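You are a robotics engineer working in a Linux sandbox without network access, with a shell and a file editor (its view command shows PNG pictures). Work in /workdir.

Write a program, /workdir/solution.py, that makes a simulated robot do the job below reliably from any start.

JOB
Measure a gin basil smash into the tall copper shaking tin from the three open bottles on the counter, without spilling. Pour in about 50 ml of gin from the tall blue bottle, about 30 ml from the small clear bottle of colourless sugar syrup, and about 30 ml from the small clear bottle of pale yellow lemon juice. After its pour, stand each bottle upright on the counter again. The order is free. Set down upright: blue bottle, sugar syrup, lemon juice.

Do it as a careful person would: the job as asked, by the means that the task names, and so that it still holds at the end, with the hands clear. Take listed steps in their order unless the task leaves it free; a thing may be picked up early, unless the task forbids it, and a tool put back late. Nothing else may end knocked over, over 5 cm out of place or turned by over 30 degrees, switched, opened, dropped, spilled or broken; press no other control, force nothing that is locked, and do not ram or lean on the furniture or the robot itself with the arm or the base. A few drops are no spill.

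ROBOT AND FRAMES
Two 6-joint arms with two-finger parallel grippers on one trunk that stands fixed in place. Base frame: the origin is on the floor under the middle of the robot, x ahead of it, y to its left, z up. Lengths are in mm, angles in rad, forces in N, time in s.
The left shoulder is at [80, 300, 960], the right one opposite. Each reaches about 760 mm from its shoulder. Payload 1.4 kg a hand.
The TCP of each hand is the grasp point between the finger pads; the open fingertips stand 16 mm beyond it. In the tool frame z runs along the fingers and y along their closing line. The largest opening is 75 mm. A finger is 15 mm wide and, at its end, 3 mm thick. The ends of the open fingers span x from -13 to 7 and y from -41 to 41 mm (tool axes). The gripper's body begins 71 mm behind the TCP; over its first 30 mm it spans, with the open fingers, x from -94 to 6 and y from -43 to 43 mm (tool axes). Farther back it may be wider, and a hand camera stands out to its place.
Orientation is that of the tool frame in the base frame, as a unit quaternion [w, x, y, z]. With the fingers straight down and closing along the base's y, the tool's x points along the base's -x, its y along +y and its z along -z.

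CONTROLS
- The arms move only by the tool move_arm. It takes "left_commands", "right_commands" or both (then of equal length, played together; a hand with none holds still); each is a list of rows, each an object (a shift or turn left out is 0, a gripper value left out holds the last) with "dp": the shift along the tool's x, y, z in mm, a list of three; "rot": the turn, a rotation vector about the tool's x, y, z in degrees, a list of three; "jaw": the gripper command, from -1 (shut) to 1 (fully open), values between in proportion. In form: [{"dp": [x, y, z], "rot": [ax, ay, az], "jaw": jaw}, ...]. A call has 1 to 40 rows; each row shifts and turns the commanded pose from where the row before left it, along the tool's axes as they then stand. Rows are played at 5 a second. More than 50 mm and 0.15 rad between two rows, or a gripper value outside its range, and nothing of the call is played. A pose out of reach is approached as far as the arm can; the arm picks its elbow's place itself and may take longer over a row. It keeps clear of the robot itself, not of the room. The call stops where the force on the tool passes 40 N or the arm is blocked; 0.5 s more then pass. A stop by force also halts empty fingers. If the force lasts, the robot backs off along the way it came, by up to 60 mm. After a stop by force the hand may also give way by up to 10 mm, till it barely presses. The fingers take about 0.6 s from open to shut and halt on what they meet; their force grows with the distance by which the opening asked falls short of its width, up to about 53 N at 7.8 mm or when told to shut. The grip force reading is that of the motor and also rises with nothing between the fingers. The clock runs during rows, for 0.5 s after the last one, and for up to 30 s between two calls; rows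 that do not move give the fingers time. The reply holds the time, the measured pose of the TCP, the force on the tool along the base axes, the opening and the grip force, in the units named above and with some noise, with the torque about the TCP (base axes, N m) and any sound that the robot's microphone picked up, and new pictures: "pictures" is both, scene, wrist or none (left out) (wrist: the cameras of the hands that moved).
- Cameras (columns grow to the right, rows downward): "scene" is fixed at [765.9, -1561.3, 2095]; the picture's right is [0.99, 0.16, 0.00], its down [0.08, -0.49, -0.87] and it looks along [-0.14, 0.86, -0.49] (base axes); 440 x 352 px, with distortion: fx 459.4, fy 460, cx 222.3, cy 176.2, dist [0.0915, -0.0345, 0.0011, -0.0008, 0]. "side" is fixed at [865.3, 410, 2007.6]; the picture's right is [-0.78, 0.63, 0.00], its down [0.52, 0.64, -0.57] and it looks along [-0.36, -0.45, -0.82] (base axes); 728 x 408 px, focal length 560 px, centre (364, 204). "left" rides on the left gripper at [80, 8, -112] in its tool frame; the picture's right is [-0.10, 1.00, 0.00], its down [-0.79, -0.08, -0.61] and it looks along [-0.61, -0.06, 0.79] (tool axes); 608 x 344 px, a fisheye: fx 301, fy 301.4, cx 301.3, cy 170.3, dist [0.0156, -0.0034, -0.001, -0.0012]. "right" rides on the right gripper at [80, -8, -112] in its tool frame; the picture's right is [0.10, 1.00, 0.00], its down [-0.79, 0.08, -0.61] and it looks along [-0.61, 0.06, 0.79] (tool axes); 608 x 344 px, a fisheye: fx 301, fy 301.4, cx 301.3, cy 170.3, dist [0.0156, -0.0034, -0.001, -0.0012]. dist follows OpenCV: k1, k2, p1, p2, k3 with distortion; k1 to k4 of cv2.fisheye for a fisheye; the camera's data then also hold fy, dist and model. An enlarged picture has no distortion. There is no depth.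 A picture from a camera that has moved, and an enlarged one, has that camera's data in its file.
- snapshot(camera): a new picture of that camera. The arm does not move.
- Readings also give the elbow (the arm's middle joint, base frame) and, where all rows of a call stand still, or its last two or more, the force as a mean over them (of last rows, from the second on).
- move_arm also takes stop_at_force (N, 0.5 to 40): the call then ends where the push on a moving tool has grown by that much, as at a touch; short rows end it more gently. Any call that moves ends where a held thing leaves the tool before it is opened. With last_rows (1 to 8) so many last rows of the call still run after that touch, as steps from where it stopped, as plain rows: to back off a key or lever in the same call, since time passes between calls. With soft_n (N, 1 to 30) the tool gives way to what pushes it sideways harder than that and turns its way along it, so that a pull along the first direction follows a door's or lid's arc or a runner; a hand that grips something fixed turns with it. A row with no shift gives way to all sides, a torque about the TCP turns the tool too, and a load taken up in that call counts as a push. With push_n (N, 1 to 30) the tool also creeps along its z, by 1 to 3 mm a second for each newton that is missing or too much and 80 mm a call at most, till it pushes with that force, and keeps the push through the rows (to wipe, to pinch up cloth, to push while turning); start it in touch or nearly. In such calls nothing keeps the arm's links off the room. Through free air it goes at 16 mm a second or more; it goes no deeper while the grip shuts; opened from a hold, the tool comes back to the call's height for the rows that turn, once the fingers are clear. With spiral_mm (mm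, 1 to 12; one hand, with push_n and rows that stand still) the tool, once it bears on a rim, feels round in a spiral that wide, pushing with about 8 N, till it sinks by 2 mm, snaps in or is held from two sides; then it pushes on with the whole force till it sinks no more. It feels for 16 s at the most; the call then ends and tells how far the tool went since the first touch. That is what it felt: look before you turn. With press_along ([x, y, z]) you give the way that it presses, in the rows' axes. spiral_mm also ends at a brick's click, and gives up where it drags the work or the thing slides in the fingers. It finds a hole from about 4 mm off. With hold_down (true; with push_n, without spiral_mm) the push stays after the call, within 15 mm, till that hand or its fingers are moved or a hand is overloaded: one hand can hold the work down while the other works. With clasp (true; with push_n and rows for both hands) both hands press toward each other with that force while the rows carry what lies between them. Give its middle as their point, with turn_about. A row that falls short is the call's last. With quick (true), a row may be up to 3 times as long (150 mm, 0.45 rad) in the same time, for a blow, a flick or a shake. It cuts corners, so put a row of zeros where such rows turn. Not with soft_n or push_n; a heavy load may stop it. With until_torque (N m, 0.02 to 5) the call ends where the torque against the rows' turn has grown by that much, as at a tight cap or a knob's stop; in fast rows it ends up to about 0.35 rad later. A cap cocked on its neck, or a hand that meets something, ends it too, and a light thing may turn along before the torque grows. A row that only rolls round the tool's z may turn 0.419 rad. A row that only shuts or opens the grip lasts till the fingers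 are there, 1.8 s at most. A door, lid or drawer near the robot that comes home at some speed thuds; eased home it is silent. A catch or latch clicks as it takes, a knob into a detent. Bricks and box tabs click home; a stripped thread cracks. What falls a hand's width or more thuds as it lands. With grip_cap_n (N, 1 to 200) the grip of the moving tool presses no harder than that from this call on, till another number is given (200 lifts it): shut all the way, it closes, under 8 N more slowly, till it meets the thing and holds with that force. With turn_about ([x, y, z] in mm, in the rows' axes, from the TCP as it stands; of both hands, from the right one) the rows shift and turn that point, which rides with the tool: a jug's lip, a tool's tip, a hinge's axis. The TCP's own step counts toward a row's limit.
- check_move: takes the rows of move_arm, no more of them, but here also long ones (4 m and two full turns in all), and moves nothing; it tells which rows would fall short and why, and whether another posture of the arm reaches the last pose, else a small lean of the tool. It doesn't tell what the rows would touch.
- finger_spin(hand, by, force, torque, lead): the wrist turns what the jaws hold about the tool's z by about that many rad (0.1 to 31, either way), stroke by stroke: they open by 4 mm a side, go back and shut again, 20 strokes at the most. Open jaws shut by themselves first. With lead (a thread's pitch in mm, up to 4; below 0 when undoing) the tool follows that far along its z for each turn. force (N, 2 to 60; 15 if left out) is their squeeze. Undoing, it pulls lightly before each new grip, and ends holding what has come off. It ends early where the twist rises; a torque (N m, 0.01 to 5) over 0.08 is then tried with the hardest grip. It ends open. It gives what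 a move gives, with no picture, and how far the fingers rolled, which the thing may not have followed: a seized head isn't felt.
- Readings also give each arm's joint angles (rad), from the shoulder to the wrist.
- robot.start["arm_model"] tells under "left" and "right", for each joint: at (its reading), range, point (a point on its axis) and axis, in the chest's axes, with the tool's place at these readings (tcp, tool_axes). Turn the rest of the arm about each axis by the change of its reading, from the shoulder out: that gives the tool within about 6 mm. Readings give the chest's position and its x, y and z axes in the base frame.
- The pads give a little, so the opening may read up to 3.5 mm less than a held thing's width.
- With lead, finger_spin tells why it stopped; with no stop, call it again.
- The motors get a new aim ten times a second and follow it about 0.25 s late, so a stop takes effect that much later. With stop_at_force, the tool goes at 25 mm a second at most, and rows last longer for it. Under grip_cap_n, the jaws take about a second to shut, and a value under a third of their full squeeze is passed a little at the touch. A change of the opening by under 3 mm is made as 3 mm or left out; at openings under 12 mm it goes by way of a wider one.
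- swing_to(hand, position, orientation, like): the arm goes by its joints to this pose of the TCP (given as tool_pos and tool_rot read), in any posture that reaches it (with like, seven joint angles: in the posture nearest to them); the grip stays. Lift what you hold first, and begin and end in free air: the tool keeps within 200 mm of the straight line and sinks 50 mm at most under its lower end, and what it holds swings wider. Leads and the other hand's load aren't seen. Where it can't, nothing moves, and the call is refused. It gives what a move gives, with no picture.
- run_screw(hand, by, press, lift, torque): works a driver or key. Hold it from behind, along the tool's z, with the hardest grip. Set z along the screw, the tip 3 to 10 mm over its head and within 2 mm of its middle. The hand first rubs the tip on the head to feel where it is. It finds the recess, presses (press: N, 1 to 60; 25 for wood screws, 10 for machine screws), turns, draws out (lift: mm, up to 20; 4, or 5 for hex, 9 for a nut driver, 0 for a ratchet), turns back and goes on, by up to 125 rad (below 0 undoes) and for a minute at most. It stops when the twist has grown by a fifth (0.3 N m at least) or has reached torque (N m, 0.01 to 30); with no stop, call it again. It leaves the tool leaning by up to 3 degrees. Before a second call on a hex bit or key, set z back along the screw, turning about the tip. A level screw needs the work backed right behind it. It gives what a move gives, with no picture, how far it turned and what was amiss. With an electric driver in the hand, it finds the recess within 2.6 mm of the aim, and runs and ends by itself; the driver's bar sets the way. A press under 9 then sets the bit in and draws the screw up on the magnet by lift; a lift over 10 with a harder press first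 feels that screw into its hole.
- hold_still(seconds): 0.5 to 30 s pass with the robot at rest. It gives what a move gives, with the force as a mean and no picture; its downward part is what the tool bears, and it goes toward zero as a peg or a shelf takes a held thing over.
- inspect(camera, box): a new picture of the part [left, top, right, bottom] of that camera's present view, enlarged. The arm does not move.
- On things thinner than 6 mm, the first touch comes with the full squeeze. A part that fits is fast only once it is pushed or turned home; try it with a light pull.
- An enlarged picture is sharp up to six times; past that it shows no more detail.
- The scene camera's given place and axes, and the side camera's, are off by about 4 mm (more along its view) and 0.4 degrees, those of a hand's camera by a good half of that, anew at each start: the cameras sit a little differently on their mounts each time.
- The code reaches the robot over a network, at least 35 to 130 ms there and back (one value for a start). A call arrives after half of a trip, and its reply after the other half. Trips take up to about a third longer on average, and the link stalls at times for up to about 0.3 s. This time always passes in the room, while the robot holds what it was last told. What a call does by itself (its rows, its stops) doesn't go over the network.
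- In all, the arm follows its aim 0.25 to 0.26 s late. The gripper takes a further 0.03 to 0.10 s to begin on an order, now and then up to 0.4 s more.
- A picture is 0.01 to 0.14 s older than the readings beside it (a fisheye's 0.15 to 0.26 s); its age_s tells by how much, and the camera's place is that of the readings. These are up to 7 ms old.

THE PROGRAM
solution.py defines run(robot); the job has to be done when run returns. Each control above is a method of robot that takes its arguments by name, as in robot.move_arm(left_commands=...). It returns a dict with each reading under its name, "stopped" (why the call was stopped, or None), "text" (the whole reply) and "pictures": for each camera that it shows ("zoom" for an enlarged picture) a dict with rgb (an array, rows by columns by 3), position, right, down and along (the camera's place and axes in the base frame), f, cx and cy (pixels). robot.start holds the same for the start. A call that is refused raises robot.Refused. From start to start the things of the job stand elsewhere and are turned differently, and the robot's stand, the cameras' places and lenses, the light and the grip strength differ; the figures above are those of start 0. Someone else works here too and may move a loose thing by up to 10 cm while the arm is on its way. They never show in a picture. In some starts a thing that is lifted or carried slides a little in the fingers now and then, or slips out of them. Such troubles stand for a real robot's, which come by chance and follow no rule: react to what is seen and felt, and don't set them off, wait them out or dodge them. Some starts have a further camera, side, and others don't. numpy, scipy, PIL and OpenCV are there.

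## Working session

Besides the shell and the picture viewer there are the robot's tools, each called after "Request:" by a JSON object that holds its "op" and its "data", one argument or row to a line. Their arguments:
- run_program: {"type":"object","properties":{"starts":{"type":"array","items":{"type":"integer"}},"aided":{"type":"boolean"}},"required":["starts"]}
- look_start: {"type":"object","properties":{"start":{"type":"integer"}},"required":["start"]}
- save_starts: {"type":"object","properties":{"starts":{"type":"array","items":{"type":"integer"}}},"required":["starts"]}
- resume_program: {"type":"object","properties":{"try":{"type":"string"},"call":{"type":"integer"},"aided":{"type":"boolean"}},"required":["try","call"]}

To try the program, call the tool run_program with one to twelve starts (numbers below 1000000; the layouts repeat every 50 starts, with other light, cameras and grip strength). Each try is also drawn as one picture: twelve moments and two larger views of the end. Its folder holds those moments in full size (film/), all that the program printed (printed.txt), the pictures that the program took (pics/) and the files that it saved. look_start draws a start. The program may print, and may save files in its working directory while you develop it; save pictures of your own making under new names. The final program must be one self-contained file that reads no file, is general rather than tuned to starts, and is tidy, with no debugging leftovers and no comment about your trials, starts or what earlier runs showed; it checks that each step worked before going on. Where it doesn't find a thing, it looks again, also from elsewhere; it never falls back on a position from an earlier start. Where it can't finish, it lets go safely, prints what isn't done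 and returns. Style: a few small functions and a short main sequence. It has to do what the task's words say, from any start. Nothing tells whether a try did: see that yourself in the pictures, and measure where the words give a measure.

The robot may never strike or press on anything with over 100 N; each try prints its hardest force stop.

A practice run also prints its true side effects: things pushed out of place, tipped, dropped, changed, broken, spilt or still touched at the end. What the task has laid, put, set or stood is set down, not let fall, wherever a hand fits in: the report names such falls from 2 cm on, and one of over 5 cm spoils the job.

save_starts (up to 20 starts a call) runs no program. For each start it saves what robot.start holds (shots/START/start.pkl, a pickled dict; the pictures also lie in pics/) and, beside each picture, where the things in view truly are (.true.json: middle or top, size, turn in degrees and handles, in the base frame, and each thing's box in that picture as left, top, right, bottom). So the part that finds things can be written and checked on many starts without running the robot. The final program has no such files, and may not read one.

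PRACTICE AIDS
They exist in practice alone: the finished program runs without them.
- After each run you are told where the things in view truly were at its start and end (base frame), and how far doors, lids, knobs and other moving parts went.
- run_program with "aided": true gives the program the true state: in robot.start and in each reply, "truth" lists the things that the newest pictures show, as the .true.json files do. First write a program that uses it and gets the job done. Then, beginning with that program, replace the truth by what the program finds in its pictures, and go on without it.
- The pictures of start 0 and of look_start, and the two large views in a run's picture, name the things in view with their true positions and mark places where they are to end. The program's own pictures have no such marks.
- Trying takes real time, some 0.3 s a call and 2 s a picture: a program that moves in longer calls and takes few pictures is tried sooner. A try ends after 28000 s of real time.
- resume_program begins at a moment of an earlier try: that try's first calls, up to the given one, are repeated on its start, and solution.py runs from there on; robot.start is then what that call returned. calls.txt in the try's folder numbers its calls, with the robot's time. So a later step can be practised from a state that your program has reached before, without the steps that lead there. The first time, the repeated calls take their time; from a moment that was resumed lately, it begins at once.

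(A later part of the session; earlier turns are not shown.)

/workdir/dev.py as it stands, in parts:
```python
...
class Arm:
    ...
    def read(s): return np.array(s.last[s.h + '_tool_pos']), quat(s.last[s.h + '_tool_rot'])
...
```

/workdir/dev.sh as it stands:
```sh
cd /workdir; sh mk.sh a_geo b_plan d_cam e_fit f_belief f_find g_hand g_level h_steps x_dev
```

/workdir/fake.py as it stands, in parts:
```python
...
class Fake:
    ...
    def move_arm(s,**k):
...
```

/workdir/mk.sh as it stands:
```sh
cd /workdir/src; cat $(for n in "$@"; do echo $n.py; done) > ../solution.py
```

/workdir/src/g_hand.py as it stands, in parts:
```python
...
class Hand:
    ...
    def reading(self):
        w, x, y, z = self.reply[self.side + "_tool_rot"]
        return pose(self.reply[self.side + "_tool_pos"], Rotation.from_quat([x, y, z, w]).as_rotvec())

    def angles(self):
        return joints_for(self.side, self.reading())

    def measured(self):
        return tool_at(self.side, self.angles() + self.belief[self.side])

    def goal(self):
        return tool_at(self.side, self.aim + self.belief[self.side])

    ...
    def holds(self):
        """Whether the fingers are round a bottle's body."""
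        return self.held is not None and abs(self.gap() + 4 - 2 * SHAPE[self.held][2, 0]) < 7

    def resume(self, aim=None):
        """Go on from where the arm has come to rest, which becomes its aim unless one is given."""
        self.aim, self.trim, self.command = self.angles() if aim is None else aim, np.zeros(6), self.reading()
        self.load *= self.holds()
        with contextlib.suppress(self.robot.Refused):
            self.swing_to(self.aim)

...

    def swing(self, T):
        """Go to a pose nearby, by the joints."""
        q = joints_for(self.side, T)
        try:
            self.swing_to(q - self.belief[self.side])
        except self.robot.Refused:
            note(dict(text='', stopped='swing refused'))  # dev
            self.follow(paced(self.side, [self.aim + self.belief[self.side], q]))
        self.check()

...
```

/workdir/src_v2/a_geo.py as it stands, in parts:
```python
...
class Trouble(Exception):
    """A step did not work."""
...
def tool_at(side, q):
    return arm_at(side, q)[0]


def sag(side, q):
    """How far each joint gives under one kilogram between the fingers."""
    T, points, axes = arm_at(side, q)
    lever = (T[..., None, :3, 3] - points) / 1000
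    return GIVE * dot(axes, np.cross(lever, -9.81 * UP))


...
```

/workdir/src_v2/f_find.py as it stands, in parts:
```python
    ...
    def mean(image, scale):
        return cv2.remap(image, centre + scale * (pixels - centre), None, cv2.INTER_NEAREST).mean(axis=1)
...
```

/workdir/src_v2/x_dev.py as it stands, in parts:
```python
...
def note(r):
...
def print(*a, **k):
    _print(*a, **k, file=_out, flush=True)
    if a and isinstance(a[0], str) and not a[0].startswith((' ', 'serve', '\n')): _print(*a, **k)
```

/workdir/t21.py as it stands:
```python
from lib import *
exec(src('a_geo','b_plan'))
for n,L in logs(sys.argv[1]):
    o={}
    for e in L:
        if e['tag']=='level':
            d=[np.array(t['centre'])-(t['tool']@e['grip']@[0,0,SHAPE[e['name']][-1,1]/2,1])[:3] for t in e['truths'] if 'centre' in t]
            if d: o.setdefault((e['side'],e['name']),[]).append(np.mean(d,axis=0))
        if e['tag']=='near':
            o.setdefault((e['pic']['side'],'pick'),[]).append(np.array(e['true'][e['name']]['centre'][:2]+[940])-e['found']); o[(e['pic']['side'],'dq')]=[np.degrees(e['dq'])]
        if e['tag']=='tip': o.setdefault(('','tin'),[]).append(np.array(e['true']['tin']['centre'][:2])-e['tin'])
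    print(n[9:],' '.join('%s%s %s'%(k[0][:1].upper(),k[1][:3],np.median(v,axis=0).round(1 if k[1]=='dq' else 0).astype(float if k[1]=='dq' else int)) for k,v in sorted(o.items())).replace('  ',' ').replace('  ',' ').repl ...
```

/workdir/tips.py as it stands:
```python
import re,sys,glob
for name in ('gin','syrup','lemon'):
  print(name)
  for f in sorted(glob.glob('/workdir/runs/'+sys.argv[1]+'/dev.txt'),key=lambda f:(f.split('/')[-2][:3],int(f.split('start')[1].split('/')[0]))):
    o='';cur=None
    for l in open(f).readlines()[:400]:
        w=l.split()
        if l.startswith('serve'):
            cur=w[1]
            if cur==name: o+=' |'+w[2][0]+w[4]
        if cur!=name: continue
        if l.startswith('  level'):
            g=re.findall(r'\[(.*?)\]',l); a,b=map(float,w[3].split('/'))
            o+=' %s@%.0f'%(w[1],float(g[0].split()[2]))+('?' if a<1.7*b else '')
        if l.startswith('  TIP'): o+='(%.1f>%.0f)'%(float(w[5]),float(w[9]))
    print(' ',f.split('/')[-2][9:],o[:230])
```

```bash
cd /workdir; grep -h "lifted\|down " runs/043*/dev.txt; python3 t21.py '043*'; python3 tips.py '043*'; grep -v "^   sight\|^   tin\|^    gain\|aligned\|find" runs/043_start24/dev.txt | cut -c1-200 | head -90
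```

```text
  lifted gin True [ 0.1  0.1 54.2] 62.6 [ 1.4  0.1 -2.1] [996.0, 1280.0]
  lifted lemon True [ 4.  -0.2 55.5] 56.3 [  0.9   1.1 -10.9] [988.0, 1187.0]
  lifted syrup True [ 1.7 -0.4 55.8] 57.5 [  2.4   0.7 -23.8] [970.0, 1171.0]
  lifted syrup True [ 0.5 -0.4 48.6] 53.6 [  1.3   2.  -18.5] [985.0, 1184.0]
  lifted lemon True [ 3.5  1.  56.3] 57.5 [ -0.9  -0.5 -11.6] [986.0, 1185.0]
  lifted gin True [-2.5 -1.6 56.7] 59.8 [  1.2  -0.6 -12.4] [982.0, 1267.0]
  lifted gin True [-2.  -1.4 57.7] 60.8 [  1.7   1.2 -14.5] [979.0, 1264.0]
  lifted gin False [  3.3  -4.1 116.1] 45.7 [12.2  6.9 65.6] [940.0, 1221.0]
   down 167.5967182820309 182.61801339237627 45.4
  lifted gin True [-2.1 -0.5 56.5] 64.1 [ -0.8   1.9 -17.9] [975.0, 1260.0]
  lifted gin True [-2.6 -1.1 55. ] 60.8 [ -1.7   1.6 -13.7] [983.0, 1268.0]
  lifted gin True [-1.6 -0.8 55. ] 64.4 [  2.9  -0.9 -11.2] [984.0, 1269.0]
  lifted syrup True [ 3.8 -1.6 53.3] 53.6 [-0.2  0.8 -0.1] [1001.0, 1198.0]
  lifted lemon True [ 4.6  0.  55.1] 56.5 [  0.5  -0.2 -21. ] [975.0, 1176.0]
  lifted gin True [ 1.   2.  57.3] 62.6 [ 2.4 -0.9 -4.1] [990.0, 1276.0]
  lifted syrup True [ 2.1  0.8 57.9] 53.6 [-0.2 -1.1 -9.5] [986.0, 1184.0]
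  lifted lemon True [ 2.4  1.9 58.3] 54.1 [ 0.6 -0.1 -8.3] [987.0, 1187.0]
  lifted gin True [ 2.3  0.  58.7] 64.6 [ 1.9 -0.1 -4.1] [991.0, 1274.0]
  lifted lemon True [ 3.6 -0.6 58. ] 56.7 [  0.6   0.4 -14.8] [980.0, 1179.0]
  lifted lemon True [ 1.8 -2.  56.6] 53.5 [  2.1   0.3 -15.3] [981.0, 1181.0]
  lifted syrup True [ 2.1  0.7 55.5] 53.5 [ -0.6   1.2 -16.4] [980.0, 1180.0]
21 tin [0 -4] Ldq [1.2 0.7 -0.6 1.3 0.6 -5.6] Lgin [-6 -5 -4] Llem [2 -5 -1] Lpic [-3 -5 0] Lsyr [1 -4 0]
23 tin [3 0] Ldq [1.1 -0.4 0.2 -0.4 1.7 -0.1] Lgin [-14 -8 -5] Llem [-13 -7 -3] Lpic [-12 -6 0] Rdq [0.3 0.7 -0.9 1.8 1.1 -1. ] Rgin [2 0 -4] Rpic [3 -4 0] Rsyr [2 0 -2]
24 tin [-5 11] Ldq [-0.4 1.2 -0.9 1.4 0.1 3. ] Lgin [2 1 -5] Llem [3 1 -2] Lpic [1 5 0] Rdq [-1.3 4.2 -0.8 5.7 -1.8 -1.1] Rpic [18 -10 0] Rsyr [4 2 -4]
25 tin [0 5] Ldq [0.2 1.8 -1.8 2.7 0.5 -0.2] Llem [3 -1 -5] Lpic [6 3 0] Rdq [-0.6 0.3 -0.6 0.7 -1.1 -1.4] Rgin [-1 3 -2] Rpic [3 4 0] Rsyr [3 7 0]
gin
  21  |l57 88.0@54 82.4@54(0.2>16) 76.0@55(0.5>18) 73.4@55(0.1>7) 71.4@59(0.1>6) 69.2@59(-0.0>6)
  23  |r57 98.0@63 89.4@69(0.2>24) |r57 97.6@61 |r57 |l57 96.4@57? 96.8@56? |r57 97.0@62 98.8@62(0.3>-5) 94.4@62(2.0>12) 86.2@68(2.5>23) |l57 84.4@57 79.4@59(1.8>14)
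  24  |l57 84.6@57 73.4@58(0.2>31) 67.8@57(-0.6>16) 67.8@57(-1.3>0) 64.4@57(-0.9>9)
  25  |r57 81.4@59 82.0@59(0.2>-2) 72.4@58(1.9>27) 67.4@59(1.4>14) 63.8@59(1.1>10)
syrup
  21  |l56 52.4@62 47.0@70 |l56 50.6@63? 51.0@63(4.7>3) 42.6@63(6.6>18) 39.4@63(5.0>7)
  23  |r56 54.0@58 48.4@58(4.7>12) 43.8@63(4.6>10) 40.8@67(3.9>7)
  24  |r56 49.6@58 41.4@58(4.7>18) 38.2@58(3.5>7) 36.4@58(3.1>4)
  25  |r56 54.4@56 51.0@55(4.7>8) 44.4@56(5.5>15) 41.8@55(4.4>6) 40.4@56(3.9>3)
lemon
  21  |l56 59.6@56? 62.2@56? |l56 63.0@57 56.6@57(4.2>14) 52.0@58(3.8>10) 50.4@57(3.0>4) 49.0@57(2.8>3)
  23  |l56 62.6@55 58.4@56(4.2>9) 54.0@56(4.7>10) 47.2@56(4.4>15)
  24  |l56 91.8@58? 91.6@58? |r56
  25  |l56 50.0@58? 50.6@58? |l56 49.0@57 43.2@57(4.4>13) 38.0@57(4.3>12) 36.4@57(3.3>4) 35.8@57(3.1>1)
  errors {'gin': array([ 3.6, -7.9]), 'syrup': array([  1.2, -12.8]), 'lemon': array([ 3. , -4.8]), 'tin': array([  4.7, -10.5])} [-0.3  1.4 -1.4  1.7 -0.1  2.9  0.6  4.6 -3.5  5.5 -0.2  1.1]
serve gin left 18 57 t 13.8 yaw -0.41
  look gin left [ 1.1 -0.7] err [ 4.8 -8.6] [-0.2  1.1 -0.8  1.4  0.   2.9]
  look gin left [-4.4  2.3] err [ 0.4 -6.3] [-0.2  1.5 -1.2  1.6  0.   3. ]
  gap 62.7
  lifted gin True [ 1.   2.  57.3] 62.6 [ 2.4 -0.9 -4.1] [990.0, 1276.0]
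  lip [-15.2  -5.1 220. ] 90.0 tin err [  4.9 -10.8]
  level 84.6 score 3.37/0.96 seen 1 [ 1.8  2.1 57.2] [-0.6  2.1 -0. ] [4.0, 4.3]
  level 73.4 score 2.88/0.97 seen 1 [ 1.7  2.2 57.6] [-0.6  2.5 -0. ] [4.4, 4.2]
  TIP gin vol 210.1 over 0.23 offset -1.50 got 31.0
  level 67.8 score 2.18/0.87 seen 1 [ 1.7  2.1 57.1] [-0.6  2.9 -0. ] [4.3, 4.0]
  TIP gin vol 179.0 over -0.58 offset -1.58 got 15.5
  level 67.8 score 2.60/0.93 seen 1 [ 1.5  1.9 57.2] [-0.6  2.7 -0. ] [4.2, 4.6]
  TIP gin vol 163.5 over -1.28 offset -1.76 got 0.0
  level 64.4 score 1.93/0.94 seen 1 [ 1.5  2.  57.3] [-0.6  2.8 -0. ] [3.5, 4.5]
  TIP gin vol 163.5 over -0.93 offset -1.41 got 9.4
 put gin [-33.4 -50.7] yaw -0.54
  look gin left [ 0.5 -3.9] err [ 0.5 -6.9] [-0.2  1.2 -0.8  1.3  0.1  2.9]
serve syrup right 19 56 t 26.2 yaw 0.32
  look syrup right [-17.9  16.5] err [-16.4   4. ] [-0.5  6.2 -2.9  6.1 -1.4 -0.8]
  look syrup right [1.3 3.7] err [-15.1   7.7] [-0.8  6.2 -2.6  6.  -1.5 -0.9]
  gap 53.6
  lifted syrup True [ 2.1  0.8 57.9] 53.6 [-0.2 -1.1 -9.5] [986.0, 1184.0]
  lip [  4.5 -15.4 257. ] 90.0 tin err [  3.7 -12.6]
  level 49.6 score 5.97/1.00 seen 1 [ 2.6  1.2 58.1] [-0.2 -0.5 -0. ] [4.9, 4.6]
  level 41.4 score 4.68/1.58 seen 1 [ 2.6  1.  58.2] [-0.2 -0.4  0. ] [5.0, 4.1]
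  TIP syrup vol 90.0 over 4.74 offset 1.50 got 18.1
  level 38.2 score 6.14/1.42 seen 1 [ 2.5  1.1 58.1] [-0.2 -0.6  0. ] [4.4, 4.8]
  TIP syrup vol 71.9 over 3.54 offset 1.49 got 7.1
  level 36.4 score 4.81/1.85 seen 1 [ 2.4  1.1 58. ] [-0.2 -1.   0. ] [5.2, 4.5]
  TIP syrup vol 64.9 over 3.06 offset 1.65 got 4.0
 put syrup [0. 0.] yaw 0.37
  look syrup right [-5.1 -3.3] err [-15.2   6.4] [-0.8  6.1 -2.1  5.8 -1.7 -0.9]
serve lemon left 15 56 t 193.0 yaw -0.16
  look lemon left [-4.1  1.1] err [-2.4 -5.4] [-0.3  1.2 -0.8  1.4  0.1  3. ]
  look lemon left [-1.   0.9] err [-3.4 -4.5] [-0.4  1.2 -0.9  1.4  0.1  3. ]
  gap 54.1
  lifted lemon True [ 2.4  1.9 58.3] 54.1 [ 0.6 -0.1 -8.3] [987.0, 1187.0]
  lip [ -0.9  18.3 250. ] -90.0 tin err [  3.2 -12.8]
  level 91.8 score 1.00/0.80 seen 1 [ 3.9  1.5 58.1] [ 0.   0.8 -0. ] [2.0, 1.9]
  level 91.6 score 1.03/0.77 seen 1 [ 3.8  1.5 58.2] [ 0.  1. -0.] [1.3, 2.2]
 put lemon [-99.6  -1.5] yaw -0.73
  look lemon left [-3.2  0.7] err [-4.2  0.7] [-0.4  1.3 -0.8  1.4 -0.   2.9]
serve lemon right 17 56 t 306.4 yaw 0.67
  look lemon right [-14.6  14.8] err [-18.9  15.6] [-1.1  5.3 -1.5  5.7 -1.7 -1. ]
  look lemon right [-2.9 -3.2] err [-21.8  12.4] [-1.3  4.2 -0.8  5.7 -1.8 -1.1]
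   note 386.6 stopped in row 4 (right hand): the arm was blocked; the commanded pose is now the measured one
Trouble: stopped in row 4 (right hand): the arm was blocked; the commanded pose is now the measured one
 cpu 102.093378415
   note 391.0 stopped in row 4 (right hand): the arm was blocked; the commanded pose is now the measured one
   note 405.0 stopped in row 4 (right hand): the arm was blocked; the commanded pose is now the measured one
Trouble: stopped in row 4 (right hand): the arm was blocked; the commanded pose is now the measured one
 cpu 102.217986692
   note 409.4 stopped in row 4 (right hand): the arm was blocked; the commanded pose is now the measured one
   note 423.0 stopped in row 4 (right hand): the arm was blocked; the commanded pose is now the measured one
Trouble: stopped in row 4 (right hand): the arm was blocked; the commanded pose is now the measured one
 cpu 102.309198273
   note 427.4 stopped in row 4 (right hand): the arm was blocked; the commanded pose is now the measured one
   note 441.0 stopped in row 4 (right hand): the arm was blocked; the commanded pose is now the measured one
Trouble: stopped in row 4 (right hand): the arm was blocked; the commanded pose is now the measured one
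 cpu 102.405394141
   note 445.4 stopped in row 4 (right hand): the arm was blocked; the commanded pose is now the measured one
   note 459.5 stopped in row 4 (right hand): the arm was blocked; the commanded pose is now the measured one
Trouble: stopped in row 4 (right hand): the arm was blocked; the commanded pose is now the measured one
 cpu 102.488922257
   note 463.8 stopped in row 4 (right hand): the arm was blocked; the commanded pose is now the measured one
   note 477.3 stopped in row 4 (right hand): the arm was blocked; the commanded pose is now the measured one
Trouble: stopped in row 4 (right hand): the arm was blocked; the commanded pose is now the measured one
 cpu 102.577470109
   note 481.7 stopped in row 4 (right hand): the arm was blocked; the commanded pose is now the measured one
   note 495.1 stopped in row 4 (right hand): the arm was blocked; the commanded pose is now the measured one
Trouble: stopped in row 4 (right hand): the arm was blocked; the commanded pose is now the measured one
 cpu 102.677032165
   note 499.5 stopped in row 4 (right hand): the arm was blocked; the commanded pose is now the measured one
   note 514.0 stopped in row 4 (right hand): the arm was blocked; the commanded pose is now the measured one
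Trouble: stopped in row 4 (right hand): the arm was blocked; the commanded pose is now the measured one
 cpu 102.776853397
   note 518.3 stopped in row 4 (right hand): the arm was blocked; the commanded pose is now the measured one
gin: 56 of 50 ml poured 
syrup: 29 of 30 ml poured 
lemon: 0 of 30 ml poured - not done
```

View /workdir/runs/043_start24/film.png

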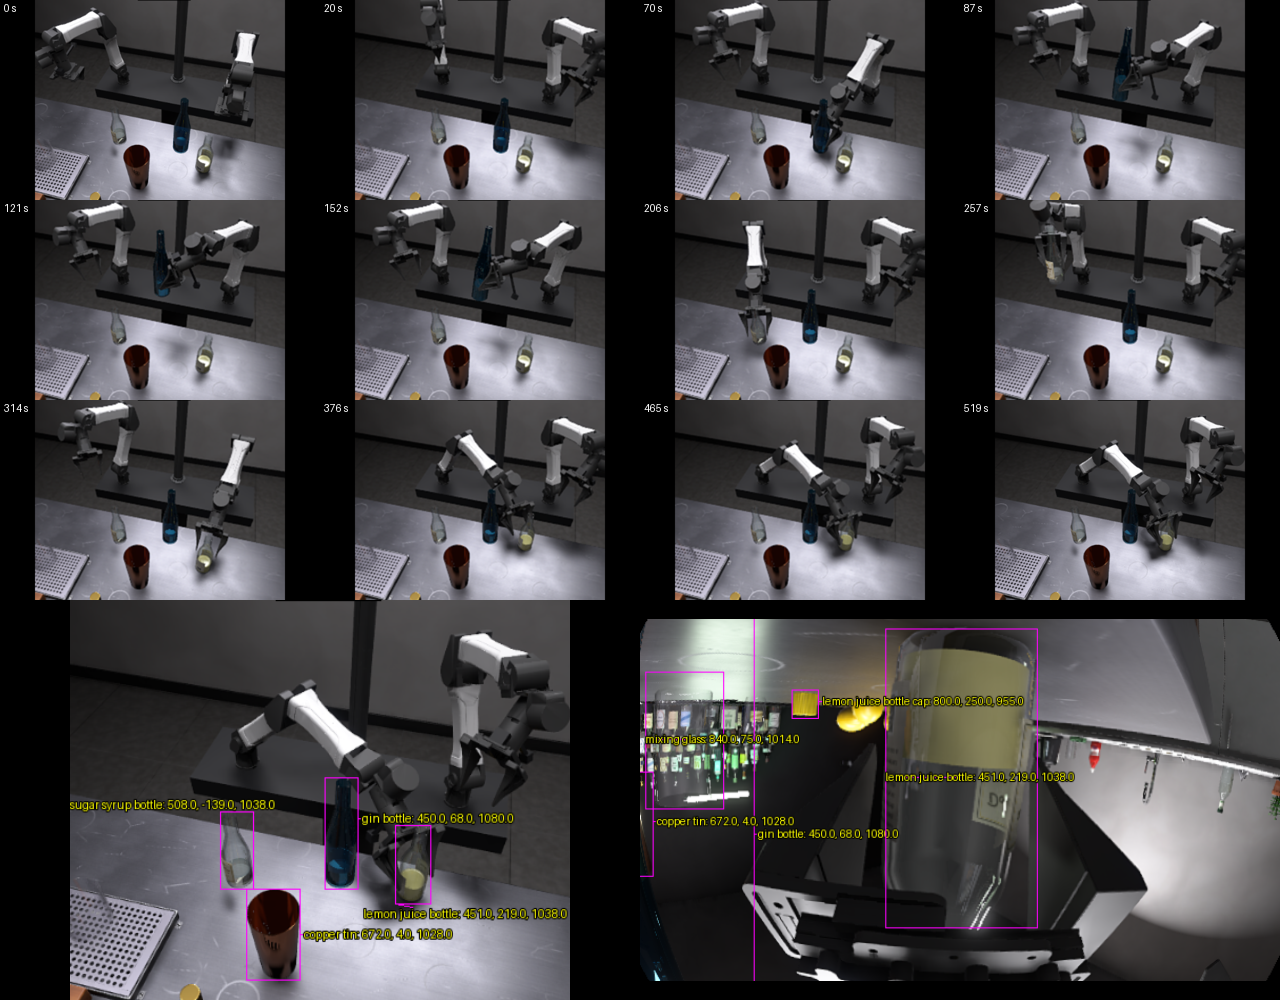

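```bash
cd /workdir; awk '$2>372 && $2<410' runs/043_start24/calls.txt; ls runs/043_start24/film; grep "sight\|errors\|look" runs/043_start24/dev.txt | head -40; cat > solution.py <<'EOF'
def run(robot):
    print(robot.start["text"])
    r = robot.hold_still(seconds=1)
    print(r["text"])
    r = robot.move_arm(right_commands=[{"jaw":-1}]*4, pictures="both")
    print(r["text"])
    r = robot.hold_still(seconds=1)
    print(r["text"])
EOF
```

```text
176 372.1 s move_arm
177 373.1 s hold_still
178 373.2 s inspect
179 376.2 s move_arm
180 377.2 s move_arm
181 378.2 s hold_still
182 378.3 s inspect
183 381.5 s move_arm
184 382.6 s move_arm
185 383.6 s move_arm
186 384.5 s move_arm
187 386.6 s move_arm
188 387.3 s swing_to
189 388.1 s swing_to
190 388.9 s swing_to
191 391.0 s move_arm
192 391.7 s swing_to
193 393.5 s move_arm
194 396.5 s move_arm
195 397.5 s hold_still
196 397.6 s snapshot
197 400.1 s move_arm
198 401.2 s hold_still
199 401.2 s snapshot
200 403.0 s move_arm
201 405.0 s move_arm
202 405.8 s swing_to
203 406.6 s swing_to
204 407.4 s swing_to
205 409.4 s move_arm
00_0s.png
01_20s.png
02_70s.png
03_87s.png
04_121s.png
05_152s.png
06_206s.png
07_257s.png
08_314s.png
09_376s.png
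10_465s.png
11_519s.png
   sight left ['gin', 'tin', 'lemon', 'syrup'] 0.29 |x| 1.8
   sight left ['gin', 'tin', 'lemon', 'syrup'] 0.26 |x| 2.7
   sight right ['gin', 'tin', 'lemon', 'syrup'] 0.16 |x| 2.7
   sight right ['gin', 'tin', 'lemon', 'syrup'] 0.23 |x| 3.9
  errors {'gin': array([ 3.6, -7.9]), 'syrup': array([  1.2, -12.8]), 'lemon': array([ 3. , -4.8]), 'tin': array([  4.7, -10.5])} [-0.3  1.4 -1.4  1.7 -0.1  2.9  0.6  4.6 -3.5  5.5 -0.2  1.1]
   sight left ['gin'] 0.42 |x| 1.8
  look gin left [ 1.1 -0.7] err [ 4.8 -8.6] [-0.2  1.1 -0.8  1.4  0.   2.9]
   sight left ['gin'] 0.59 |x| 1.7
  look gin left [-4.4  2.3] err [ 0.4 -6.3] [-0.2  1.5 -1.2  1.6  0.   3. ]
   sight left ['gin'] 0.43 |x| 1.5
  look gin left [ 0.5 -3.9] err [ 0.5 -6.9] [-0.2  1.2 -0.8  1.3  0.1  2.9]
   sight right ['syrup'] 0.39 |x| 4.3
  look syrup right [-17.9  16.5] err [-16.4   4. ] [-0.5  6.2 -2.9  6.1 -1.4 -0.8]
   sight right ['syrup'] 0.42 |x| 1.4
  look syrup right [1.3 3.7] err [-15.1   7.7] [-0.8  6.2 -2.6  6.  -1.5 -0.9]
   sight right ['syrup'] 0.47 |x| 3.9
  look syrup right [-5.1 -3.3] err [-15.2   6.4] [-0.8  6.1 -2.1  5.8 -1.7 -0.9]
   sight left ['lemon'] 0.52 |x| 0.9
  look lemon left [-4.1  1.1] err [-2.4 -5.4] [-0.3  1.2 -0.8  1.4  0.1  3. ]
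   sight left ['lemon'] 0.50 |x| 0.4
  look lemon left [-1.   0.9] err [-3.4 -4.5] [-0.4  1.2 -0.9  1.4  0.1  3. ]
   sight left ['lemon'] 0.66 |x| 1.7
  look lemon left [-3.2  0.7] err [-4.2  0.7] [-0.4  1.3 -0.8  1.4 -0.   2.9]
   sight right ['lemon'] 0.60 |x| 3.3
  look lemon right [-14.6  14.8] err [-18.9  15.6] [-1.1  5.3 -1.5  5.7 -1.7 -1. ]
   sight right ['lemon'] 0.43 |x| 4.0
  look lemon right [-2.9 -3.2] err [-21.8  12.4] [-1.3  4.2 -0.8  5.7 -1.8 -1.1]
```

Request:
{"op": "resume_program", "data": {
  "try": "043_start24",
  "call": 186,
  "aided": true
}}

```text
start 24: the program ran to its end; ended at 390 s after 3 calls; force stops 0; side effects: lemon juice is still touched; picture: runs/044_start24/film.png
truly, at the start (base frame, mm): gin bottle middle [483.0, 122.0, 1080.0], turned 143.0 degrees; copper tin middle [672.0, 4.0, 1028.0], turned 89.0 degrees; sugar syrup bottle middle [513.0, -137.0, 1038.0], turned 41.0 degrees; lemon juice bottle middle [553.0, 225.0, 1038.0], turned -116.0 degrees; spring strainer middle [500.0, -802.0, 950.0], turned -90.0 degrees; double rocks glass middle [700.0, -360.0, 1014.0], turned -90.0 degrees
truly, at the end (base frame, mm): gin bottle middle [450.0, 68.0, 1080.0], turned 136.0 degrees; copper tin middle [672.0, 4.0, 1028.0], turned 89.0 degrees; sugar syrup bottle middle [508.0, -139.0, 1038.0], turned 43.0 degrees; lemon juice bottle middle [451.0, 219.0, 1038.0], turned -149.0 degrees; lemon juice bottle cap middle [800.0, 250.0, 955.0], turned -90.0 degrees; lemon juicer middle [740.0, 430.0, 973.0], turned -90.0 degrees; mixing glass middle [840.0, 75.0, 1014.0], turned -90.0 degrees
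427, 0.246, 0.86, -0.132]
left_contact_force: [0.1, -1.9, -1.1]
left_mean force: [-0.3, -1.14, -1.75]
left_moment: [-0.04, 0.02, -0.01]
left_finger_gap: 75.0
left_grasp_force: 0.0
left_joint angles: [-0.716, -0.363, 0.0, 1.74, 1.414, 0.695, -1.107]
left_elbow: [4.0, 252.1, 1206.9]
right_tool_pos: [425.4, 242.8, 1052.0]
right_tool_rot: [0.569, -0.239, 0.755, 0.222]
right_contact_force: [-1.4, -2.0, -1.2]
right_mean force: [-1.5, -2.15, -1.09]
right_moment: [0.0, 0.01, -0.01]
right_finger_gap: 75.0
right_grasp_force: 0.0
right_joint angles: [1.059, 0.693, 0.0, 1.141, 0.012, 1.937, 0.168]
right_elbow: [151.9, -135.0, 1163.1]
chest position: [0.1, -0.1, 960.0]
chest axes: [[1.0, 0.0, 0.0], [0.0, 1.0, 0.0], [0.0, 0.0, 1.0]]
t: 388.1
left_tool_pos: [285.2, 359.5, 1108.4]
left_tool_rot: [0.427, 0.246, 0.86, -0.132]
left_contact_force: [0.6, 0.7, 0.3]
left_mean force: [-0.33, -1.08, -1.75]
left_moment: [0.01, 0.05, -0.02]
left_finger_gap: 75.0
left_grasp_force: 0.1
left_joint angles: [-0.716, -0.363, 0.0, 1.74, 1.414, 0.695, -1.107]
left_elbow: [4.0, 252.1, 1206.9]
right_tool_pos: [425.1, 243.0, 1051.7]
right_tool_rot: [0.568, -0.239, 0.756, 0.222]
right_contact_force: [0.2, -0.1, 0.1]
right_mean force: [0.52, 1.16, 0.31]
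right_moment: [0.01, -0.01, 0.0]
right_finger_gap: 56.6
right_grasp_force: 50.7
right_joint angles: [1.059, 0.695, 0.0, 1.14, 0.014, 1.939, 0.168]
right_elbow: [151.9, -135.0, 1163.1]
right joints allow a turn about the tool's z of: [1.745, -2.094]
chest position: [0.1, -0.1, 960.0]
chest axes: [[1.0, 0.0, 0.0], [0.0, 1.0, 0.0], [0.0, 0.0, 1.0]]
stops so far: 1
stopped in row 4 (right hand): the arm was blocked; the commanded pose is now the measured one
t: 389.7
left_tool_pos: [285.2, 359.5, 1108.4]
left_tool_rot: [0.427, 0.246, 0.86, -0.132]
left_contact_force: [0.5, -0.4, -1.2]
left_mean force: [0.17, -0.02, 0.07]
left_moment: [-0.01, -0.02, 0.03]
left_finger_gap: 75.0
left_grasp_force: 0.0
left_joint angles: [-0.716, -0.363, 0.0, 1.74, 1.414, 0.695, -1.107]
left_elbow: [4.0, 252.1, 1206.9]
right_tool_pos: [425.0, 243.0, 1051.8]
right_tool_rot: [0.568, -0.239, 0.756, 0.222]
right_contact_force: [0.0, -0.4, -0.6]
right_mean force: [0.17, 0.32, 0.05]
right_moment: [0.02, -0.03, 0.03]
right_finger_gap: 56.6
right_grasp_force: 51.3
right_joint angles: [1.059, 0.695, 0.0, 1.14, 0.014, 1.937, 0.168]
right_elbow: [151.9, -135.0, 1163.1]
chest position: [0.1, -0.1, 960.0]
chest axes: [[1.0, 0.0, 0.0], [0.0, 1.0, 0.0], [0.0, 0.0, 1.0]]
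stops so far: 1
```

```bash
cd /workdir; cat t22.py t23.py t24.py; python3 t21.py '040_start2*'; grep "sight\|errors\|look" runs/040_start24/dev.txt | head -20
```

```text
from lib import *
exec(src('a_geo','b_plan'))
rows=[]
for n,L in list(logs('039*'))+list(logs('040*')):
    o={}
    for e in L:
        if e['tag']=='level':
            for t,p in zip(e['truths'],e['pictures']):
                if 'centre' not in t or slid_ok(e) if False else 'centre' not in t: continue
                d=np.array(t['centre'])-(t['tool']@e['grip']@[0,0,SHAPE[e['name']][-1,1]/2,1])[:3]
                if abs(d[2])>12: continue
                R=tool_at(e['side'],p['angles']); out=heading(p['angles'][0]); B=np.array([out,np.cross(UP,out),UP])
                m=t['tool'][:3,3]-R[:3,3]; rot=turn_of(t['tool']@inv(R))
                o.setdefault((e['side'],'gin' if e['name']=='gin' else 'small'),[]).append(np.r_[B@(m+d),B@m,np.degrees(B@rot)])
    for k,v in sorted(o.items()):
        v=np.median(v,axis=0); rows.append(v); print(n[4:],*k,'true-read',v[:3].round(),'model-read',v[3:6].round(),'rot',v[6:])
rows=np.array(rows); np.set_printoptions(precision=2)
print(rows.std(0)); print(np.corrcoef(rows.T))
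from lib import *
from multiprocessing import Pool
import io,contextlib
cv2.setNumThreads(1)
exec(src('a_geo','b_plan','d_cam','e_fit','f_belief'))
def tp(e): return {k:np.array(t['centre'][:2]+[940.]) for k,t in e['true'].items()}
def job(a):
    n,f=a; L=pickle.load(open(f,'rb')); R=[]
    for side in SHOULDER:
        near=[e for e in L if e['tag'] in('near','stand') and e['pic']['side']==side][:9]
        if not near: continue
        b=Belief(); part=b.PARTS[side]; b.mean[part]=near[-1]['dq']*[1,1,1,.8,1,1]
        b.spread[part,part]=np.radians([1,1.5,1.5,2.5,1.5,1.5])**2
        S=[e for e in L if e['tag']=='survey'][0]; sc=[]
        with contextlib.redirect_stdout(io.StringIO()):
            for p in S['pictures']:
                if p['side']==side and len(S['true'])==4:
                    b.set_places(tp(S),.5); b.sight(p,list(SHAPE),.18); sc.append(b.last)
            for e in near:
                b.set_places({e['name']:tp(e)[e['name']]},.5)
                b.sight(e['pic'],[e['name']],.28,close_outline if e['tag']=='near' else outline); sc.append(b.last)
        res=[]
        for e in L:
            if e['tag']=='level' and e['side']==side:
                for t,p in zip(e['truths'],e['pictures']):
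                    if 'centre' in t:
                        d=np.array(t['centre'])-(tool_at(side,p['angles']+b[side])@e['grip']@[0,0,SHAPE[e['name']][-1,1]/2,1])[:3]
                        out=heading(p['angles'][0]); res.append(np.array([out,np.cross(UP,out),UP])@d)
        res=np.median(res,axis=0) if res else np.zeros(3)*np.nan
        print(n[4:],side,np.degrees(b[side]),'sd',np.degrees(np.sqrt(np.diag(b.spread)[part]))*10,'old',np.degrees(near[-1]['dq']),'res',res,'|x|',np.array(sc)[:,1].round(1),flush=True)
        R.append((n,side,b[side].copy(),res))
    return R
if __name__=='__main__':
    F=[(f.split('/')[-2],f) for f in sorted(glob.glob('/workdir/runs/040*/log.pkl')+glob.glob('/workdir/runs/039*/log.pkl')) if not f.endswith(('039_start10/log.pkl','039_start13/log.pkl'))]
    R=sum(Pool(2).map(job,F,1),[]); pickle.dump(R,open('t23.pkl','wb'))
    Q=np.degrees([r[2] for r in R]); np.set_printoptions(precision=2); print(Q.mean(0),Q.std(0)); print(np.corrcoef(Q.T))
from lib import *
exec(src('a_geo','b_plan'))
R=[r for r in pickle.load(open('t23.pkl','rb')) if not (r[0].endswith('24') and r[1]=='right')]
Q=np.array([r[2] for r in R]); np.set_printoptions(precision=1)
for pitch in (90,75,60):
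 for z in (60,0,150):
  o=''
  for rad in (200,250,300,350,400,450):
    T=standing(SHOULDER['left']+[rad,0,z],0,grip_pose(0,pitch,0)); q=joints_for('left',T)
    d=tool_at('left',q+Q)[:,:3,3]-T[:3,3]
    o+=f' {rad}:{np.sqrt((d**2).mean(0))}'
  print(pitch,z,o)
C=np.degrees(Q).T@np.degrees(Q)/len(Q); w,v=np.linalg.eigh(C); np.set_printoptions(precision=2); print(np.sqrt(w)); print(v.T)
20 tin [-4 -3] Ldq [1. 0.6 -0.1 2.4 1.1 -0.6] Llem [3 -3 -4] Lpic [7 -5 0] Rdq [-0.4 0. 0.2 1.2 1.2 0.7] Rgin [-2 2 -5] Rpic [-1 3 0] Rsyr [2 3 -2]
21 
22 tin [2 -1] Ldq [0.7 0.8 0.1 2.1 0.6 -0.4] Lgin [4 -3 -4] Llem [5 -5 -1] Lpic [9 -3 0] Rdq [-0.1 -0.4 -0. -0.1 -1.5 -2.8] Rpic [0 -3 0] Rsyr [0 0 -1]
23 tin [6 2] Rdq [0.1 -0. 0.1 1.3 1.1 -1. ] Rgin [3 3 -4] Rpic [4 -2 0]
24 tin [9 7] Ldq [-0.2 0.4 -0.4 2. -0. 3.5] Lgin [6 -4 -4] Llem [6 -1 -1] Lpic [6 0 0] Lsyr [6 0 -1] Rdq [-1.3 1.1 1.8 6.6 -1.9 -0.6] Rpic [22 -6 0] Rsyr [26 4 -2]
   sight left ['gin', 'tin', 'lemon', 'syrup'] 0.29 |x| 1.9
   sight left ['gin', 'tin', 'lemon', 'syrup'] 0.27 |x| 2.5
   sight right ['gin', 'tin', 'lemon', 'syrup'] 0.25 |x| 3.8
   sight right ['gin', 'tin', 'lemon', 'syrup'] 0.25 |x| 3.5
  errors {'gin': array([-4.3,  1.6]), 'syrup': array([-5.2, -2.7]), 'lemon': array([-1.2,  2.1]), 'tin': array([-2.1, -0.8])} [ 0.6 -0.3 -0.1  1.9 -0.1  4.2 -0.6  0.9  0.9  6.9 -1.6  0. ]
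   sight right ['gin'] 0.45 |x| 2.3
  look gin right [-14.3   6.3] err [-18.6   7.9] [-0.9  1.4  1.1  6.7 -1.7 -0.3]
   sight right ['gin'] 0.50 |x| 1.1
  look gin right [-3.5  1.5] err [-22.1   9.4] [-1.1  1.5  1.   6.7 -1.8 -0.5]
   sight right ['gin'] 0.45 |x| 2.7
  look gin right [8.1 1.9] err [-26.    1.3] [-1.1  1.5  1.2  6.7 -1.8 -0.6]
   sight left ['gin', 'tin', 'lemon', 'syrup'] 0.37 |x| 1.7
   sight left ['gin', 'tin', 'lemon', 'syrup'] 0.24 |x| 2.1
   sight right ['gin', 'tin', 'lemon', 'syrup'] 0.28 |x| 1.9
   sight right ['gin', 'tin', 'lemon', 'syrup'] 0.23 |x| 1.1
  errors {'gin': array([-5.9, -1.5]), 'syrup': array([-10.4,  -1.9]), 'lemon': array([-4.5, -2.3]), 'tin': array([-6.3, -4.4])} [ 0.4  0.   0.   1.8  0.1  4.1 -1.1  1.4  1.3  6.7 -1.8 -0.5]
   sight right ['gin'] 0.42 |x| 1.2
  look gin right [-10.8   7.8] err [-16.8   6.3] [-1.2  1.4  1.3  6.8 -1.8 -0.6]
   sight right ['gin'] 0.50 |x| 1.4
  look gin right [-4.6  0.7] err [-21.4   7. ] [-1.3  1.4  1.2  6.8 -1.8 -0.6]
```

```bash
cd /workdir/src; python3 - <<'EOF'
p='g_hand.py'; s=open(p).read()
a=s.index('    def resume('); b=s.index('    def swing(self, T)')
s=s[:a]+'''    def resume(self, aim=None, trim=0.0):
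        """Go on from where the arm has come to rest; that pose becomes its aim, unless one is given."""
        self.aim, self.trim, self.command = self.angles(), np.zeros(6), self.reading()
        self.load *= self.holds()
        with contextlib.suppress(self.robot.Refused):
            self.swing_to(self.aim if aim is None else aim, trim)

    def check(self):
        """Make sure that the last move worked. An arm that rests at its goal is not blocked, however far off its command lies."""
        note(self.reply)  # dev
        why = self.reply["stopped"] or ("out of reach" in self.reply["text"] and "the arm fell short")
        if why and "blocked" in why and norm((self.measured() - self.goal())[:3, 3]) < 30:
            self.resume(self.aim, self.trim)
        elif why:
            self.resume()
            raise Trouble(why)

    def swing_to(self, aim, trim=0.0):
        command = tool_at(self.side, aim - self.load * sag(self.side, aim) + trim)
        self.reply = self.robot.swing_to(hand=self.side, position=command[:3, 3].tolist(), like=self.reply[self.side + "_joint angles"],
                                         orientation=np.roll(Rotation.from_matrix(command[:3, :3]).as_quat(), 1).tolist())
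        self.aim, self.trim, self.command = aim, trim + np.zeros(6), command

'''+s[b:]
open(p,'w').write(s)
EOF
cd ..; sh dev.sh; grep -v "^   sight\|^   tin\|aligned\|find" runs/043_start23/dev.txt | cut -c1-200 | head -75
```

```text
  errors {'gin': array([0.7, 4.5]), 'syrup': array([-4.4,  1.2]), 'lemon': array([-2.,  1.]), 'tin': array([-3.1,  0.6])} [ 1.1 -0.5 -0.1 -0.2  1.5 -0.1  0.8  0.4 -0.4  1.2  1.3 -0.2]
serve gin right 18 57 t 26.2 yaw 0.62
  look gin right [-3.2  0.5] err [-2.5  5. ] [ 0.5  0.7 -0.6  1.3  1.2 -0.8]
  look gin right [-0.6 -0.2] err [-3.1  4.8] [ 0.4  0.7 -0.7  1.4  1.2 -1. ]
  gap 59.8
    gain 0.0 at 0    foot 0.43 3.3
  lifted gin True [-2.5 -1.6 56.7] 59.8 [  1.2  -0.6 -12.4] [982.0, 1267.0]
  lip [ -5.7  15.  220. ] -90.0 tin err [-3.4 -0.2]
    gain 0.0 at 0    foot 0.34 4.0    foot 0.19 6.1
  level 98.0 score 3.78/0.79 seen 1 [-1.1 -1.1 62.7] [-0.3  0.6 -0. ] [4.6, 4.6]
    gain 5.2 at 8    foot 0.12 0.1    foot 0.23 0.2
  level 89.4 score 5.11/0.62 seen 1 [-1.3 -1.1 69.1] [-0.3 -0.1  0. ] [12.8, 12.3]
  TIP gin vol 247.2 over 0.20 offset -1.50 got 23.8
 put gin [ 46.1 -20.8] yaw 0.55
  look gin right [2.  2.7] err [-1.   2.7] [ 0.4  0.6 -0.5  1.3  1.2 -1. ]
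serve gin right 18 57 t 142.8 yaw 0.55
  look gin right [0.9 3.2] err [-0.1  5.9] [ 0.3  0.5 -0.3  1.2  1.2 -1. ]
  look gin right [-1.6 -2.8] err [-1.7  3.1] [ 0.4  0.6 -0.5  1.3  1.2 -1. ]
  gap 60.8
    gain 0.0 at 0    foot 0.48 2.9
  lifted gin True [-2.  -1.4 57.7] 60.8 [  1.7   1.2 -14.5] [979.0, 1264.0]
  lip [ -5.7  15.  220. ] -90.0 tin err [-3.3 -0.1]
    gain 0.0 at 0    foot 0.23 4.9    foot 0.15 5.9
  level 97.6 score 2.70/0.83 seen 1 [-2.2 -1.3 60.6] [-0.3  0.5 -0. ] [4.1, 3.9]
  DOUBT gin 223.35609758268487 246.07967078588604
 put gin [0. 0.] yaw 0.55
  look gin right [1.  2.5] err [-0.7  3.6] [ 0.4  0.5 -0.4  1.2  1.2 -1. ]
serve gin right 18 57 t 204.9 yaw 0.56
  look gin right [-0.8  1.6] err [-1.5  5.2] [ 0.3  0.5 -0.4  1.2  1.2 -1.1]
  look gin right [-1.6 -1. ] err [-3.1  4.2] [ 0.3  0.6 -0.4  1.2  1.2 -1.1]
  gap 61.2
    gain 10.6 at 56
  lifted gin False [  3.3  -4.1 116.1] 45.7 [12.2  6.9 65.6] [940.0, 1221.0]
   down 167.5967182820309 182.61801339237627 45.4
serve gin left 18 57 t 13.8 yaw -0.58
  look gin left [-1.6 -3.7] err [10.3  6.5] [ 1.4 -0.1 -0.4  0.1  1.7  0.7]
  look gin left [ 2.4 -0.9] err [12.7  5.6] [ 1.3 -0.2 -0.1 -0.1  1.7  0.5]
  gap 64.1
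    gain 0.0 at 0    foot 0.27 4.1
  lifted gin True [-2.1 -0.5 56.5] 64.1 [ -0.8   1.9 -17.9] [975.0, 1260.0]
  lip [-10.9 -11.7 220. ] 90.0 tin err [-3.5 -0. ]
    gain 1.3 at 20    foot 0.31 1.8    foot 0.20 1.7
  level 96.4 score 0.86/0.67 seen 1 [-1.9 -0.7 56.7] [-0.5  0.4 -0. ] [7.6, -1.1]
    gain 0.4 at 18    foot 0.33 2.6    foot 0.20 1.9
  level 96.8 score 0.85/0.61 seen 1 [-2.1 -0.9 56.4] [-0.5  0.7 -0. ] [7.2, -0.4]
 put gin [0. 0.] yaw -1.11
  look gin left [-1.3 -5.5] err [12.4  2.2] [ 1.4 -0.2 -0.2 -0.   1.8  0.4]
serve gin right 18 57 t 239.2 yaw 0.81
  look gin right [-8.4  6.9] err [3.9 9.1] [ 0.3  0.6 -0.6  1.4  1.2 -1. ]
  look gin right [-2.6 -1.5] err [1.3 7.6] [ 0.3  0.7 -0.7  1.5  1.2 -1. ]
  gap 60.8
    gain 0.0 at 0    foot 0.40 2.8
  lifted gin True [-2.6 -1.1 55. ] 60.8 [ -1.7   1.6 -13.7] [983.0, 1268.0]
  lip [ -5.7  15.  220. ] -90.0 tin err [-2.9  0.2]
    gain 0.0 at 0    foot 0.02 0.6    foot 0.17 6.4
  level 97.0 score 1.88/0.85 seen 1 [-1.4 -1.4 61.5] [-0.1  0.6 -0. ] [-2.4, 4.2]
    gain 0.0 at 0    foot 0.31 5.2    foot 0.16 6.4
  level 98.8 score 2.61/0.75 seen 1 [-1.5 -1.2 61.7] [-0.2  1.1 -0. ] [4.0, 3.6]
  TIP gin vol 244.4 over 0.35 offset -1.29 got -5.0
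    gain 0.0 at 0    foot 0.28 5.0    foot 0.16 6.7
  level 94.4 score 3.76/0.74 seen 1 [-1.7 -1.4 61.6] [-0.2  1.3 -0. ] [4.1, 4.1]
  TIP gin vol 249.4 over 1.97 offset 0.22 got 12.2
    gain 0.0 at 0    foot 0.41 2.2    foot 0.32 6.8
  level 86.2 score 5.93/0.76 seen 1 [-1.8 -1.5 68. ] [-0.2  1.2 -0. ] [4.1, 3.8]
  TIP gin vol 237.2 over 2.47 offset 0.99 got 22.7
 put gin [11.7 -1.6] yaw 0.55
  look gin right [-2.1  0.7] err [-0.1  2.7] [ 0.3  0.7 -0.7  1.5  1.2 -1. ]
serve gin left 18 57 t 323.5 yaw -0.59
  look gin left [13.4 -1.1] err [13.3  1.6] [ 1.4 -0.3  0.  -0.2  1.8  0.4]
  look gin left [-1.2  3.3] err [12.2  4.9] [ 1.3 -0.2 -0.1 -0.2  1.7  0.3]
  gap 64.4
    gain 0.3 at 8    foot 0.35 2.3
  lifted gin True [-1.6 -0.8 55. ] 64.4 [  2.9  -0.9 -11.2] [984.0, 1269.0]
  lip [-10.9 -11.7 220. ] 90.0 tin err [-3.  -0.4]
    gain 0.2 at 2    foot 0.35 2.6    foot 0.17 1.7
```

```bash
cd /workdir; cat > t25.py <<'EOF'
import re,glob,sys,numpy as np
rows=[]
for f in sorted(sum([glob.glob('/workdir/runs/'+p+'/dev.txt') for p in sys.argv[1:]],[])):
    L=open(f).read().split('\n'); cur=None
    for i,l in enumerate(L):
        if l.startswith('serve'): cur=l.split()[1:3]
        if l.startswith('  level') and 'gain' in L[i-1]:
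            w=l.split(); g=re.findall(r'\[(.*?)\]',l); t=[float(x) for x in g[-1].split(',') if x]
            ft=np.array(re.findall(r'foot (\S+) (\S+)',L[i-1]),float); gain=L[i-1].split()
            rows.append((f.split('/')[-2],*cur,float(w[1]),w[3],int(w[5]),float(g[0].split()[2]),np.mean(t) if t else np.nan,float(gain[1]),int(gain[3]),ft.max(0) if len(ft) else [np.nan]*2))
base={}
for r in rows: base.setdefault(r[:3],[]).append(r[7])
for r in rows:
    e=r[7]-np.nanmedian(base[r[:3]])
    if r[6]>63.5 or abs(e)>2.5 or not r[5] or (r[1]=='gin' and r[10][1]<1.5) or r[8]>2: print(*r[:7],'err %.1f'%e,'gain',*r[8:])
print(len(rows))
EOF
python3 t25.py '040*' '043*'
```

```text
040_start10 lemon left 50.0 1.34/0.73 1 66.4 err -0.2 gain 0.0 0 [-0.04  8.5 ]
040_start15 gin left 77.6 3.29/0.71 1 55.0 err 0.1 gain 0.0 0 [0.4 1.4]
040_start15 gin left 73.8 2.76/0.69 1 54.9 err 0.0 gain 0.0 0 [0.4 1.1]
040_start15 gin left 68.2 2.45/0.65 1 54.9 err 0.0 gain 0.0 0 [0.39 1.  ]
040_start15 gin left 63.8 2.55/0.62 1 54.9 err 0.3 gain 0.0 0 [0.4 0.9]
040_start15 gin left 61.2 2.45/0.71 1 55.1 err -0.2 gain 0.0 0 [0.37 1.1 ]
040_start15 gin left 60.8 2.03/0.73 1 55.1 err -0.3 gain 0.0 0 [0.35 1.1 ]
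040_start15 gin left 58.8 2.80/0.66 1 55.2 err -0.4 gain 0.0 0 [0.33 1.2 ]
040_start18 gin right 57.2 5.05/0.99 1 68.1 err -0.5 gain 0.0 0 [0.58 3.9 ]
040_start19 lemon left 47.4 3.52/2.54 0 112.4 err 2.8 gain 33.5 58 [nan, nan]
040_start19 lemon left 38.8 2.99/2.77 1 66.8 err -1.9 gain 0.0 0 [0.03 5.4 ]
040_start19 lemon left 39.2 4.66/0.80 1 66.5 err 0.9 gain 0.0 0 [0.05 6.1 ]
040_start20 syrup right 46.6 5.71/0.97 1 62.9 err 0.0 gain 4.0 8 [0.  8.3]
040_start23 gin right 81.6 6.21/0.67 1 63.8 err -0.3 gain 0.0 0 [0.34 6.9 ]
040_start23 gin right 81.0 6.50/0.90 1 70.8 err 0.1 gain 0.0 0 [0.24 3.8 ]
043_start21 syrup left 47.0 2.72/1.01 0 70.3 err 4.4 gain 7.8 4 [nan, nan]
043_start21 syrup left 50.6 2.34/2.21 1 63.0 err -2.8 gain 2.6 8 [0.06 2.8 ]
043_start23 gin right 89.4 5.11/0.62 1 69.1 err 8.6 gain 5.2 8 [0.23 0.2 ]
043_start23 gin right 97.0 1.88/0.85 1 61.5 err -3.1 gain 0.0 0 [0.17 6.4 ]
043_start23 gin right 86.2 5.93/0.76 1 68.0 err -0.1 gain 0.0 0 [0.41 6.8 ]
043_start23 syrup right 40.8 5.22/0.98 1 67.4 err 0.4 gain 0.0 0 [0.03 8.  ]
231
```

```bash
cd /workdir; cat t19.py; grep -c . t19.txt; grep " gin " t19.txt | head -5
```

```text
from lib import *
from multiprocessing import Pool
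import io,contextlib
cv2.setNumThreads(1)
exec(src('a_geo','b_plan','d_cam','e_fit','g_level'))
LOG=[];TRUE={}
class H:
    def swing(s,T): s.k+=1
    def look(s,*a,**k): return s.e['pictures'][s.k]
    def measured(s): return s.e['truths'][s.k]['tool']
def job(a):
    n,L=a; o=''; last=None
    for i,e in enumerate([e for e in L if e['tag']=='level']):
        if n.endswith('t10') and i>8: break
        h=H(); h.e=e; h.k=-1; h.held=e['name']; h.side=e['side']; h.reply={'t':0}
        h.grip=e['before'] if e['fresh'] else g
        b=io.StringIO()
        with contextlib.redirect_stdout(b): v=gauge(h,np.eye(4),e['fresh'])
        g=h.grip
        z=np.mean([SHAPE[h.held][-1,1]/2-(inv(t['tool']@g)@(t['centre']+[1]))[2] for t in e['truths'] if 'centre' in t])
        t=b.getvalue().replace('\n',' ').split(); 
        k=t.index('level'); a,c=map(float,t[k+3].split('/'))
        o+='%s %s %d %s v=%s z%.0f @%.0f r%.1f (old %.1f) %s\n'%(n,e['name'],i,'F' if e['fresh'] else ' ',None if v is None else round(v),z,slid(g),a/c,e['level'],' '.join(t[:k+4]))
    return o
if __name__=='__main__':
    open('t19.txt','w').write(''.join(Pool(2).map(job,[a for a in logs(sys.argv[1])],1)))
217
038_start5 gin 0 F v=174 z2 @54 r6.7 (old 78.4) gain 0.0 at 0 foot 0.19 3.2 foot 0.25 3.7 level 71.6 score 5.08/0.76
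038_start5 gin 1   v=174 z3 @54 r6.6 (old 78.4) gain 0.0 at 0 foot 0.21 3.8 foot 0.26 3.7 level 71.6 score 4.60/0.70
038_start5 gin 2   v=157 z2 @54 r7.9 (old 72.2) gain 0.0 at 0 foot 0.21 3.9 foot 0.24 3.7 level 65.4 score 5.97/0.76
038_start5 gin 3   v=145 z2 @54 r7.3 (old 68.0) gain 0.0 at 0 foot 0.19 3.5 foot 0.26 3.8 level 61.2 score 5.94/0.81
038_start5 gin 4   v=134 z2 @54 r7.1 (old 63.8) gain 0.0 at 0 foot 0.19 2.9 foot 0.28 3.8 level 57.0 score 5.85/0.82
```

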